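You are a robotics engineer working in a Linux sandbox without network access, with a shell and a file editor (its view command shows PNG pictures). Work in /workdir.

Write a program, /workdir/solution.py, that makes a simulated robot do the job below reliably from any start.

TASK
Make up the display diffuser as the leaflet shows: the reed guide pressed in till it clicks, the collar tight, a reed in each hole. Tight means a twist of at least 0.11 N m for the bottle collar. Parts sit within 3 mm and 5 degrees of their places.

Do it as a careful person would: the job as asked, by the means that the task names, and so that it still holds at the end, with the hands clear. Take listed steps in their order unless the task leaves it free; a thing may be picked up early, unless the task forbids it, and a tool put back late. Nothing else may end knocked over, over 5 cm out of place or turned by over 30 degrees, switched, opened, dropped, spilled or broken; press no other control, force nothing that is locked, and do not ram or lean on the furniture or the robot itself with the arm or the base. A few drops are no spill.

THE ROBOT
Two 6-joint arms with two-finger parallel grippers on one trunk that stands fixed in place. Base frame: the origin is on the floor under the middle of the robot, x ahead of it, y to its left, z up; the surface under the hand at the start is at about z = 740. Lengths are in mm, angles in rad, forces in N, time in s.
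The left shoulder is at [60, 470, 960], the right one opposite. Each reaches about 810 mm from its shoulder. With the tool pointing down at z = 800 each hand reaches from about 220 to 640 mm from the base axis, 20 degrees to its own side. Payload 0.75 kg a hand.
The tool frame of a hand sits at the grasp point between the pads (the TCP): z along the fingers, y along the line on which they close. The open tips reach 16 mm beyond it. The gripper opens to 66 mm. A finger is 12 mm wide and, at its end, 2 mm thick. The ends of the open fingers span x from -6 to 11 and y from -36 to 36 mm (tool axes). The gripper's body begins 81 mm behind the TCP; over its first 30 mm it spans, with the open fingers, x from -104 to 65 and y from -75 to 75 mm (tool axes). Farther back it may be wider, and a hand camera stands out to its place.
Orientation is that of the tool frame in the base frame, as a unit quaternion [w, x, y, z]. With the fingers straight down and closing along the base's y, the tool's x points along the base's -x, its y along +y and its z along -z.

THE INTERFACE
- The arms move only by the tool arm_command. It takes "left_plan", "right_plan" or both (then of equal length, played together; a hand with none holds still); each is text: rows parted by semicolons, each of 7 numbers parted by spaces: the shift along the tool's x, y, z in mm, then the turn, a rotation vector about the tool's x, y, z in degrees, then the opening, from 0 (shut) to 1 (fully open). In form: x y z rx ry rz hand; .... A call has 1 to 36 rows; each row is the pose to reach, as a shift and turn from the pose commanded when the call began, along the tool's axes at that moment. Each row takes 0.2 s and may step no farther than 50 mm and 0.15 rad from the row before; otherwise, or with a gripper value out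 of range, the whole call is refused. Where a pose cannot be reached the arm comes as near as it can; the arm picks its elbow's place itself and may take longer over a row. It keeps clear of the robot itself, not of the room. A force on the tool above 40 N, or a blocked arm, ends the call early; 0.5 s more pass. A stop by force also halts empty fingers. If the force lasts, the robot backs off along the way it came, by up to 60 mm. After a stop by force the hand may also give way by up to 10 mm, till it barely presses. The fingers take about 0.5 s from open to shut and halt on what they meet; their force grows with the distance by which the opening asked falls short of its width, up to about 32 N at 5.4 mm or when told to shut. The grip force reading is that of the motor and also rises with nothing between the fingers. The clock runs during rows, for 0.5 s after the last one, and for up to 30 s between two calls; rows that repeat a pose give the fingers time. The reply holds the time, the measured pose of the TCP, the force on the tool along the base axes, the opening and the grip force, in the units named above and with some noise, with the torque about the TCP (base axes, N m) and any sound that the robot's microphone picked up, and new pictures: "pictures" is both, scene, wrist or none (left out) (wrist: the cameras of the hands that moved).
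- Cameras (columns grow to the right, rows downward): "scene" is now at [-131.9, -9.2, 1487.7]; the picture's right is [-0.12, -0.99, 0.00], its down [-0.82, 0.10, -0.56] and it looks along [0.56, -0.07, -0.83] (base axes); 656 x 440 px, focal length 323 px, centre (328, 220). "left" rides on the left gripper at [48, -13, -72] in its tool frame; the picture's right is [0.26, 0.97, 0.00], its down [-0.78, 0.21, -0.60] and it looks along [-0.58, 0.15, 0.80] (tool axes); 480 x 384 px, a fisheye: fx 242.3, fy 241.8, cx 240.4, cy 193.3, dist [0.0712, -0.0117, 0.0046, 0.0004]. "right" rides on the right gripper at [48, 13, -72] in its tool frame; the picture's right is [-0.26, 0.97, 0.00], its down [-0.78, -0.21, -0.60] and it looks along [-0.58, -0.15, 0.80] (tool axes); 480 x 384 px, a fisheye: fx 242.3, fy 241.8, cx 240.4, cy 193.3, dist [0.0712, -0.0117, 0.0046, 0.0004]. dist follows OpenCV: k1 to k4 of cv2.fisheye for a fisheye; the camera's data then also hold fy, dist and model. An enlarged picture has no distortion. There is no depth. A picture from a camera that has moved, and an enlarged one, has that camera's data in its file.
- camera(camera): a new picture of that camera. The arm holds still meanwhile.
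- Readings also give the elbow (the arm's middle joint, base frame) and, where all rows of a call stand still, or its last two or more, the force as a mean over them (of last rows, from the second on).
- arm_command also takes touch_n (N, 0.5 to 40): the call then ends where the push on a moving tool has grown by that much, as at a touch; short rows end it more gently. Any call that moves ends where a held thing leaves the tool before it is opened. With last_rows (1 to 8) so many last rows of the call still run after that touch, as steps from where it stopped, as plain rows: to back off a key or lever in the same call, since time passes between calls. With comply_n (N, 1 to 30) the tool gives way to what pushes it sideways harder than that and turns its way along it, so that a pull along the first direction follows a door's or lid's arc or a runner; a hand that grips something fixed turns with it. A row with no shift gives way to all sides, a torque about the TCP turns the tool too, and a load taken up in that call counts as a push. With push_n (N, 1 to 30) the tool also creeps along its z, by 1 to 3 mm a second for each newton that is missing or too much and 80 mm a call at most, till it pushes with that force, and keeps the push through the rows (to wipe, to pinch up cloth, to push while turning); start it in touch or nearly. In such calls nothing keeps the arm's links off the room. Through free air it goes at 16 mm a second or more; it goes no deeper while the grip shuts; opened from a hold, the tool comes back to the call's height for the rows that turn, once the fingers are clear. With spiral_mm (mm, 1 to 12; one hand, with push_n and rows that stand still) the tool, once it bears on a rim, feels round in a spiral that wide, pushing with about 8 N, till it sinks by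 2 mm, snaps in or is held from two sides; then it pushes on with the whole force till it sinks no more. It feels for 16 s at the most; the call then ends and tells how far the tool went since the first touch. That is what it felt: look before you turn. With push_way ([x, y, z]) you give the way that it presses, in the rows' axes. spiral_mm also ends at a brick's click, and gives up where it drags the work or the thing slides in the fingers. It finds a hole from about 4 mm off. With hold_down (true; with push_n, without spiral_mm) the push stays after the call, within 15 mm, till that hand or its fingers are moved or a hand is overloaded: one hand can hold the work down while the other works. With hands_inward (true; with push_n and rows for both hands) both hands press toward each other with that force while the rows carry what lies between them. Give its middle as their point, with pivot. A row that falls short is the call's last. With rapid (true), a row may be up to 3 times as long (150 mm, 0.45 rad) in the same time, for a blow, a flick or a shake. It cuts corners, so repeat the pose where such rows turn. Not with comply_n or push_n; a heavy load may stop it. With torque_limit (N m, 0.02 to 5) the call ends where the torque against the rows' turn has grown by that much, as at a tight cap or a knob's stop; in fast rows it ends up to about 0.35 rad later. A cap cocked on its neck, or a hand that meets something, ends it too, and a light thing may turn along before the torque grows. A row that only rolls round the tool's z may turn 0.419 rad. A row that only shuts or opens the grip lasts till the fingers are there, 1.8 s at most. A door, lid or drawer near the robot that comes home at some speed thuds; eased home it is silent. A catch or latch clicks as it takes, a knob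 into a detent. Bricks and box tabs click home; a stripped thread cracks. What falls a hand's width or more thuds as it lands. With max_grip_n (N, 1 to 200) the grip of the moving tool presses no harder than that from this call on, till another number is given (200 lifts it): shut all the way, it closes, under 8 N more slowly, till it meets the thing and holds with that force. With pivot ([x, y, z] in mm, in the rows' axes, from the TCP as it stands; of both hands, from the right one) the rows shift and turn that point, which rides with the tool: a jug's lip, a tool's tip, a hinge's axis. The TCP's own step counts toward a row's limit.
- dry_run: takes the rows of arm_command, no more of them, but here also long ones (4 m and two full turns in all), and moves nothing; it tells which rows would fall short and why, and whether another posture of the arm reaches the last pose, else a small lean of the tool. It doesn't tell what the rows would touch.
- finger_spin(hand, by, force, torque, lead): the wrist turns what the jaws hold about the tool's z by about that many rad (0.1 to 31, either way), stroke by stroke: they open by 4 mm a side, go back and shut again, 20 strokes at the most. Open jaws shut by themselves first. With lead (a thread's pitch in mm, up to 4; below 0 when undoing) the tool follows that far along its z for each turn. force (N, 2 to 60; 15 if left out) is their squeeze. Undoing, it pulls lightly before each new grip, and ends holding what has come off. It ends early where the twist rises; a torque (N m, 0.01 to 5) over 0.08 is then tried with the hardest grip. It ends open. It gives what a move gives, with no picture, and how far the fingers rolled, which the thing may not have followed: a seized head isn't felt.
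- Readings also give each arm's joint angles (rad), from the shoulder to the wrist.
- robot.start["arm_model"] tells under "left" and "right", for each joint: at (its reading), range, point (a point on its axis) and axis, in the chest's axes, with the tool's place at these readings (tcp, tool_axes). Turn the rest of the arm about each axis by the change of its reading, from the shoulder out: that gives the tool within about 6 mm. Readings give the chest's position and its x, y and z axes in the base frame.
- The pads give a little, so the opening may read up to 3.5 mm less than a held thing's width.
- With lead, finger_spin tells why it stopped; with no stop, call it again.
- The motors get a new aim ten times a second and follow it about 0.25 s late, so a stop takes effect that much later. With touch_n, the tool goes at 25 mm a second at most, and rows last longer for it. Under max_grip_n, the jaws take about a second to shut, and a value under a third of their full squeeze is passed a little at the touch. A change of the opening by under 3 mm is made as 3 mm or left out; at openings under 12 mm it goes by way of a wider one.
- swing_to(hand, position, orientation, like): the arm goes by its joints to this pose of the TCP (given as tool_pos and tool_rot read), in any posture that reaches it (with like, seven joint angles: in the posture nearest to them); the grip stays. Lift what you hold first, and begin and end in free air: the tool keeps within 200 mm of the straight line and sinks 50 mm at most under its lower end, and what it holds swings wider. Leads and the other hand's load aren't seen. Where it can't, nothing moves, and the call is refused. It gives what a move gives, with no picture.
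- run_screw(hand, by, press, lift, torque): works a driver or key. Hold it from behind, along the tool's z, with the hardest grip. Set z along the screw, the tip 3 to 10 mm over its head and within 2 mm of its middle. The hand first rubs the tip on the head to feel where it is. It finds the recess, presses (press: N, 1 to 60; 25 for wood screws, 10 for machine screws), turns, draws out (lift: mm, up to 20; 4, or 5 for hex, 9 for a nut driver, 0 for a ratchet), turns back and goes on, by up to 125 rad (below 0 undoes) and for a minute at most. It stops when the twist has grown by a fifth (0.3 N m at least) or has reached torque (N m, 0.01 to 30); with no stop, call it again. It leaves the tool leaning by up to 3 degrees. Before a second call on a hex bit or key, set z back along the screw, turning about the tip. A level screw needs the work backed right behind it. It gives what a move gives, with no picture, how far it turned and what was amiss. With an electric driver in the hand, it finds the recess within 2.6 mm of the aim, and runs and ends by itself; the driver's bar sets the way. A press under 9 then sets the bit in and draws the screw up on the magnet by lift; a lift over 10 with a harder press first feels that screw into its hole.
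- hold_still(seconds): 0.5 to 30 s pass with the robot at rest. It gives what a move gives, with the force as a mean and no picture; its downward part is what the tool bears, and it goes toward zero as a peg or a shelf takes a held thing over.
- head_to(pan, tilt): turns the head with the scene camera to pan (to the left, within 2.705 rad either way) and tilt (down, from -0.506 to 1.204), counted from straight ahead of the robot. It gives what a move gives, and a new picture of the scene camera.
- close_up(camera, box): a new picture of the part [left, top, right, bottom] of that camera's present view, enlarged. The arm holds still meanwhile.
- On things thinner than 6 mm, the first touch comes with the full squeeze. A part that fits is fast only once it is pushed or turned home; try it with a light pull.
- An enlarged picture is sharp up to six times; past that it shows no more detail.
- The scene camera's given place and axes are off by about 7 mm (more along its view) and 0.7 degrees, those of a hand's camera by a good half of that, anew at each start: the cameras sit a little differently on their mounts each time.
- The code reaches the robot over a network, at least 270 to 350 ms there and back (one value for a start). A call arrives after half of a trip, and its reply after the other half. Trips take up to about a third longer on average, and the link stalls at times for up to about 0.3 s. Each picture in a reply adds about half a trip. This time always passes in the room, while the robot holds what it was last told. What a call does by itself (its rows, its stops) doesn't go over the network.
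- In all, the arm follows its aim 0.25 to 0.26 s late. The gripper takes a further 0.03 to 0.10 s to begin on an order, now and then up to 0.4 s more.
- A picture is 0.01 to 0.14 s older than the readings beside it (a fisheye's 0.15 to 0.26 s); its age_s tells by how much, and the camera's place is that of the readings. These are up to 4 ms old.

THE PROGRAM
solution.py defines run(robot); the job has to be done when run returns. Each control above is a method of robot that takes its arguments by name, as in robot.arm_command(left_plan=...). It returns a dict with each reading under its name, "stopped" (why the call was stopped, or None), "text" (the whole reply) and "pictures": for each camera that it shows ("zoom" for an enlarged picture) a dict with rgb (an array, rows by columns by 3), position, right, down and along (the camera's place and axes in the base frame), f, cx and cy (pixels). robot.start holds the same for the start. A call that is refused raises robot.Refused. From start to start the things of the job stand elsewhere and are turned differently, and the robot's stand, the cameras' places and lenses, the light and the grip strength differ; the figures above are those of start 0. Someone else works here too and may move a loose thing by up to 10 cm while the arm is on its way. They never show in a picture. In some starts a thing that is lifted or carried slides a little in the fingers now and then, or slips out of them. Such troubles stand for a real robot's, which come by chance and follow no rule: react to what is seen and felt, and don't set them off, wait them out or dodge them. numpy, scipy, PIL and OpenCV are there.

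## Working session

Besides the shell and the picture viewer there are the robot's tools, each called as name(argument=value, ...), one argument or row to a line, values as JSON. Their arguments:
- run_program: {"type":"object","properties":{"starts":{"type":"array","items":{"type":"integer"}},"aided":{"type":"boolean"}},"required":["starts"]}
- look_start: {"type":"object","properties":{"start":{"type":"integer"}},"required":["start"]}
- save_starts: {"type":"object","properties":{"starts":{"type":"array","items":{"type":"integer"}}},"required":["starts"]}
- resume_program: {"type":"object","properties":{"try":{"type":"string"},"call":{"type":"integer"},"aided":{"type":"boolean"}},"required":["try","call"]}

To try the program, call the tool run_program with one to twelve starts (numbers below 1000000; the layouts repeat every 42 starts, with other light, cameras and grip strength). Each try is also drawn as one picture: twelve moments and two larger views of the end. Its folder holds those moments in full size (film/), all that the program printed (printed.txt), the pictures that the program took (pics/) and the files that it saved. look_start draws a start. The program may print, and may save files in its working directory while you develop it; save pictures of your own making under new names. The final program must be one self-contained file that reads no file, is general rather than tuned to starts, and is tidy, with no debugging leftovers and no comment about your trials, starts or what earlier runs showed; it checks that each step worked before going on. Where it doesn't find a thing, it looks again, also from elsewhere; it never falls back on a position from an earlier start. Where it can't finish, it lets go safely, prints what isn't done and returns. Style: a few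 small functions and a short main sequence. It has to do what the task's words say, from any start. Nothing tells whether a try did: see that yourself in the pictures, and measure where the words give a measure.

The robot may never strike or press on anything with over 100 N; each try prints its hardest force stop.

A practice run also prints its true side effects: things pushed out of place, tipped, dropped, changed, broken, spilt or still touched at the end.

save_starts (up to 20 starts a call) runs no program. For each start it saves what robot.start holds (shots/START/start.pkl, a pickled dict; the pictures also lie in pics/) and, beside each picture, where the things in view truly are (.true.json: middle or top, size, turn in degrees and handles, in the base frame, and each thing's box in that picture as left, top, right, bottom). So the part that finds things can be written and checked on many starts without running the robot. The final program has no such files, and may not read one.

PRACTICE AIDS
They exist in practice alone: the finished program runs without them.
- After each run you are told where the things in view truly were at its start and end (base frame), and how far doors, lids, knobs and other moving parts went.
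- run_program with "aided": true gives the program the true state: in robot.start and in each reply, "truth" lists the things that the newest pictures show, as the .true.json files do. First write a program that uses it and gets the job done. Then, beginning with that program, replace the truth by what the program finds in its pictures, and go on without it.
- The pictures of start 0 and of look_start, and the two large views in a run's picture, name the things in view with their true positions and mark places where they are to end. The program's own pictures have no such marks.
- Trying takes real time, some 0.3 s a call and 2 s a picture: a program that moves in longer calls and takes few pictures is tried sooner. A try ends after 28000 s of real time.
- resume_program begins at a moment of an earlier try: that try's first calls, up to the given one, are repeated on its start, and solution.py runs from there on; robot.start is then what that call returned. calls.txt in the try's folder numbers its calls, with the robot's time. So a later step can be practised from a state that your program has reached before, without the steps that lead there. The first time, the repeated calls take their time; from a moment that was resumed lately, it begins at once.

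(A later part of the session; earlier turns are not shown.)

View /tmp/a.png

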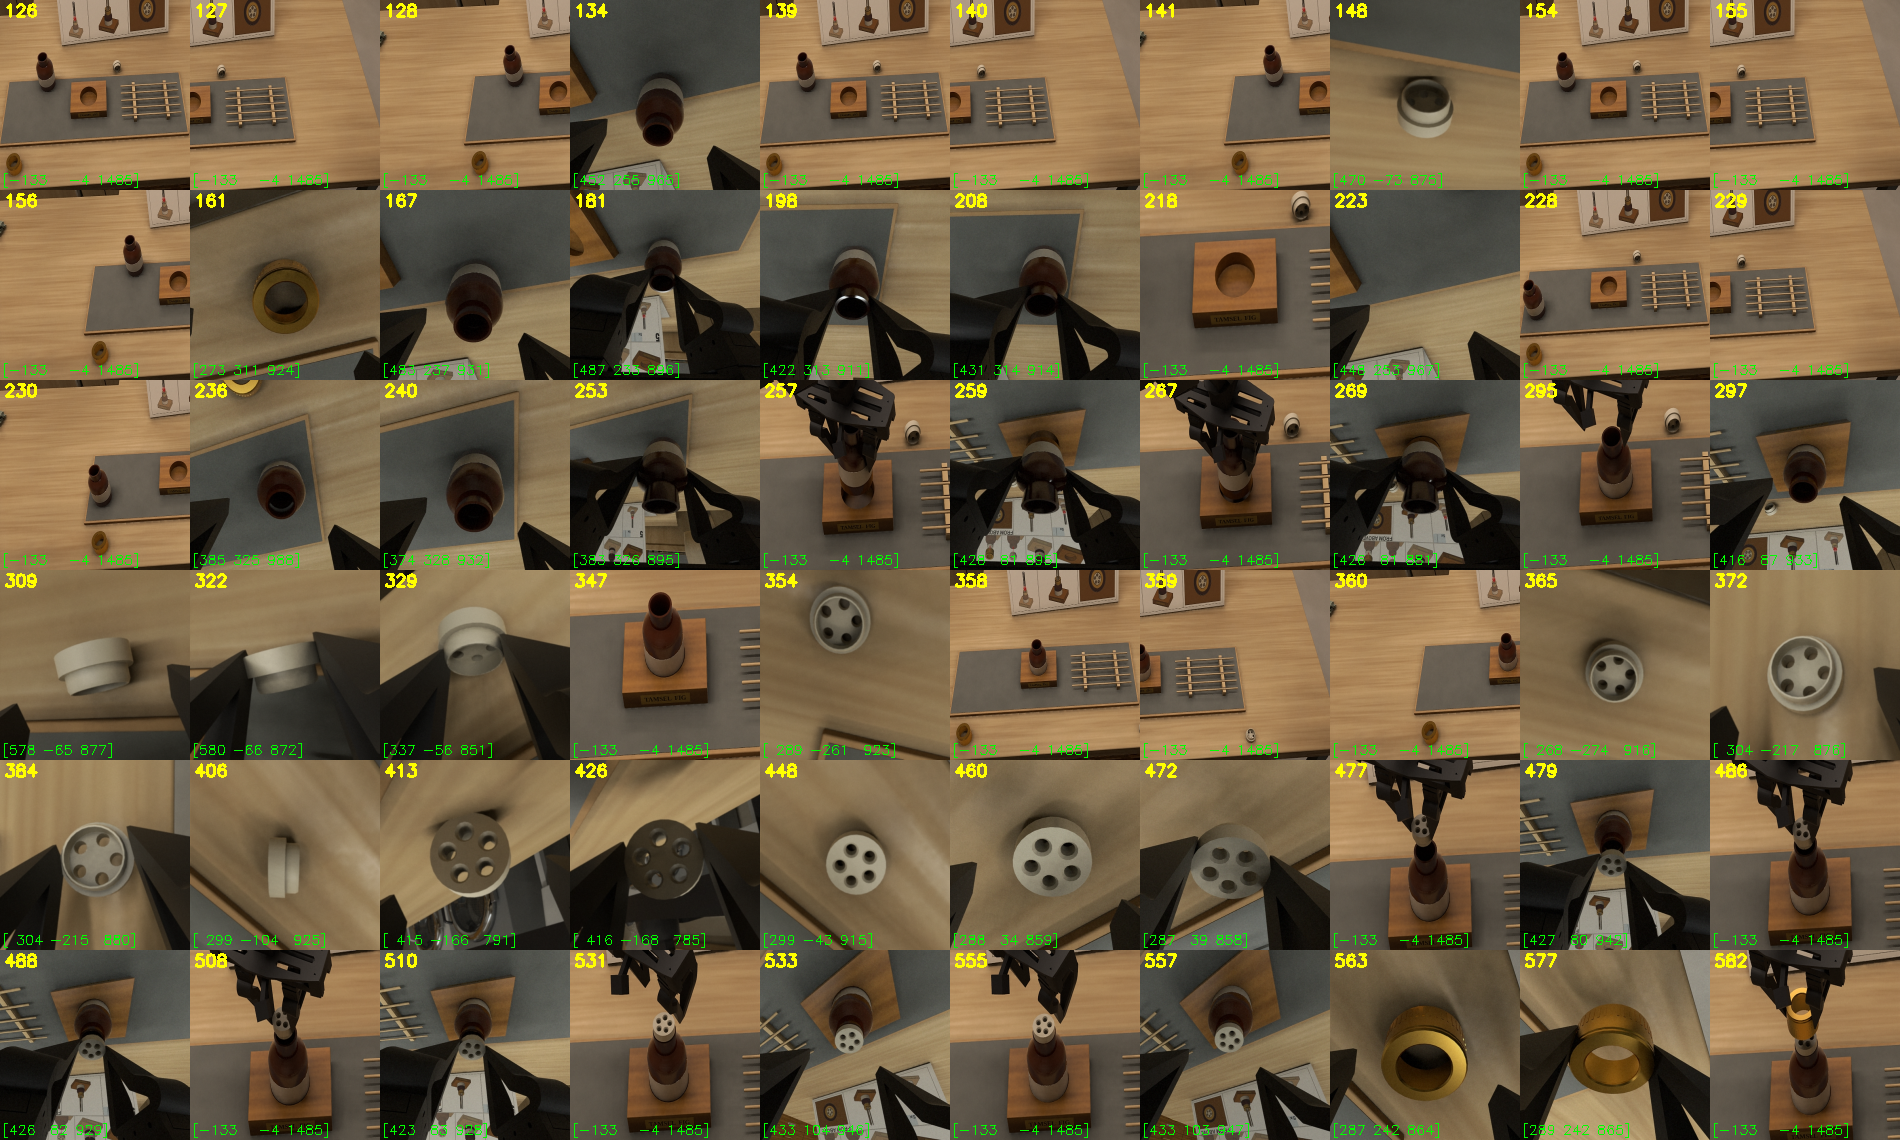

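```bash
cd /workdir && cmp solution.py final_a.py && echo same && wc -l solution.py && python3 -m py_compile solution.py && echo compiles && grep -nE "open\(|np\.load|imread|imwrite|pickle|truth|start ?[0-9]|trial|debug|TODO" solution.py; grep -n "^import\|^from" solution.py; tail -60 solution.py
```

```text
same
1907 solution.py
compiles
2:import copy
3:from collections import namedtuple
4:from functools import lru_cache
6:import cv2
7:import numpy as np
8:from scipy.optimize import least_squares
9:from scipy.spatial import ConvexHull
10:from scipy.spatial.transform import Rotation
        if arm.held.shape is not REED and not check_grip(arm):
            arm.carry(arm.carried().moved(-arm.held.shape.height / 2 * UP))
        put_down(bench, arm, arm)
    elif not arm.parked:
        arm.grip(max(arm.opening, min(arm.width + 20, JAWS)))
        p, R = arm.pose()
        if within(arm.joints(p - 30 * R[:, 2], R, arm.q)):
            arm.glide(p - 30 * R[:, 2], R)
    park(bench, [other for other in bench.arms if other is not arm])


def recover(bench):
    """After a setback, get the hands empty and out of the way, and doubt all that was seen."""
    for arm in 3 * bench.arms:
        try:
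            free_hand(bench, arm)
        except Setback as setback:
            print('Setback:', setback)
        if arm.lost and arm.lost.shape is not REED:
            bench.parts[arm.lost.shape] = bench.fallen(arm.lost)
        arm.lost = None
    bench.sure, bench.lying = False, []


def survey(bench):
    for shape in (BOTTLE, GUIDE, COLLAR):
        locate(bench, shape)


def persevere(bench, step, tries=6):
    """Do a step, and after a setback do it again."""
    for _ in range(tries):
        try:
            return step(bench)
        except Setback as setback:
            print('Setback:', setback)
            recover(bench)
            find_plinth(bench)
    raise Failed('too many setbacks')


def build(bench, steps):
    """Work through the steps, and strike each off when it is done."""
    try:
        while steps:
            persevere(bench, steps[0][0])
            del steps[0]
    except Failed:
        recover(bench)
        raise
    park(bench)


def run(robot):
    steps = [(survey, 'finding the parts'), (make_room, 'making room'), (seat_bottle, 'the bottle'),
             (seat_guide, 'the reed guide'), (screw_collar, 'the collar')] + [(add_reed, 'a reed')] * len(MOUTH.holes)
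    try:
        build(set_up(robot), steps)
    except (Failed, Setback, robot.Refused) as reason:
        print('Stopped: %s. Not done: %s.' % (reason, ', '.join(name for _, name in steps) or 'parking the arms'))
```

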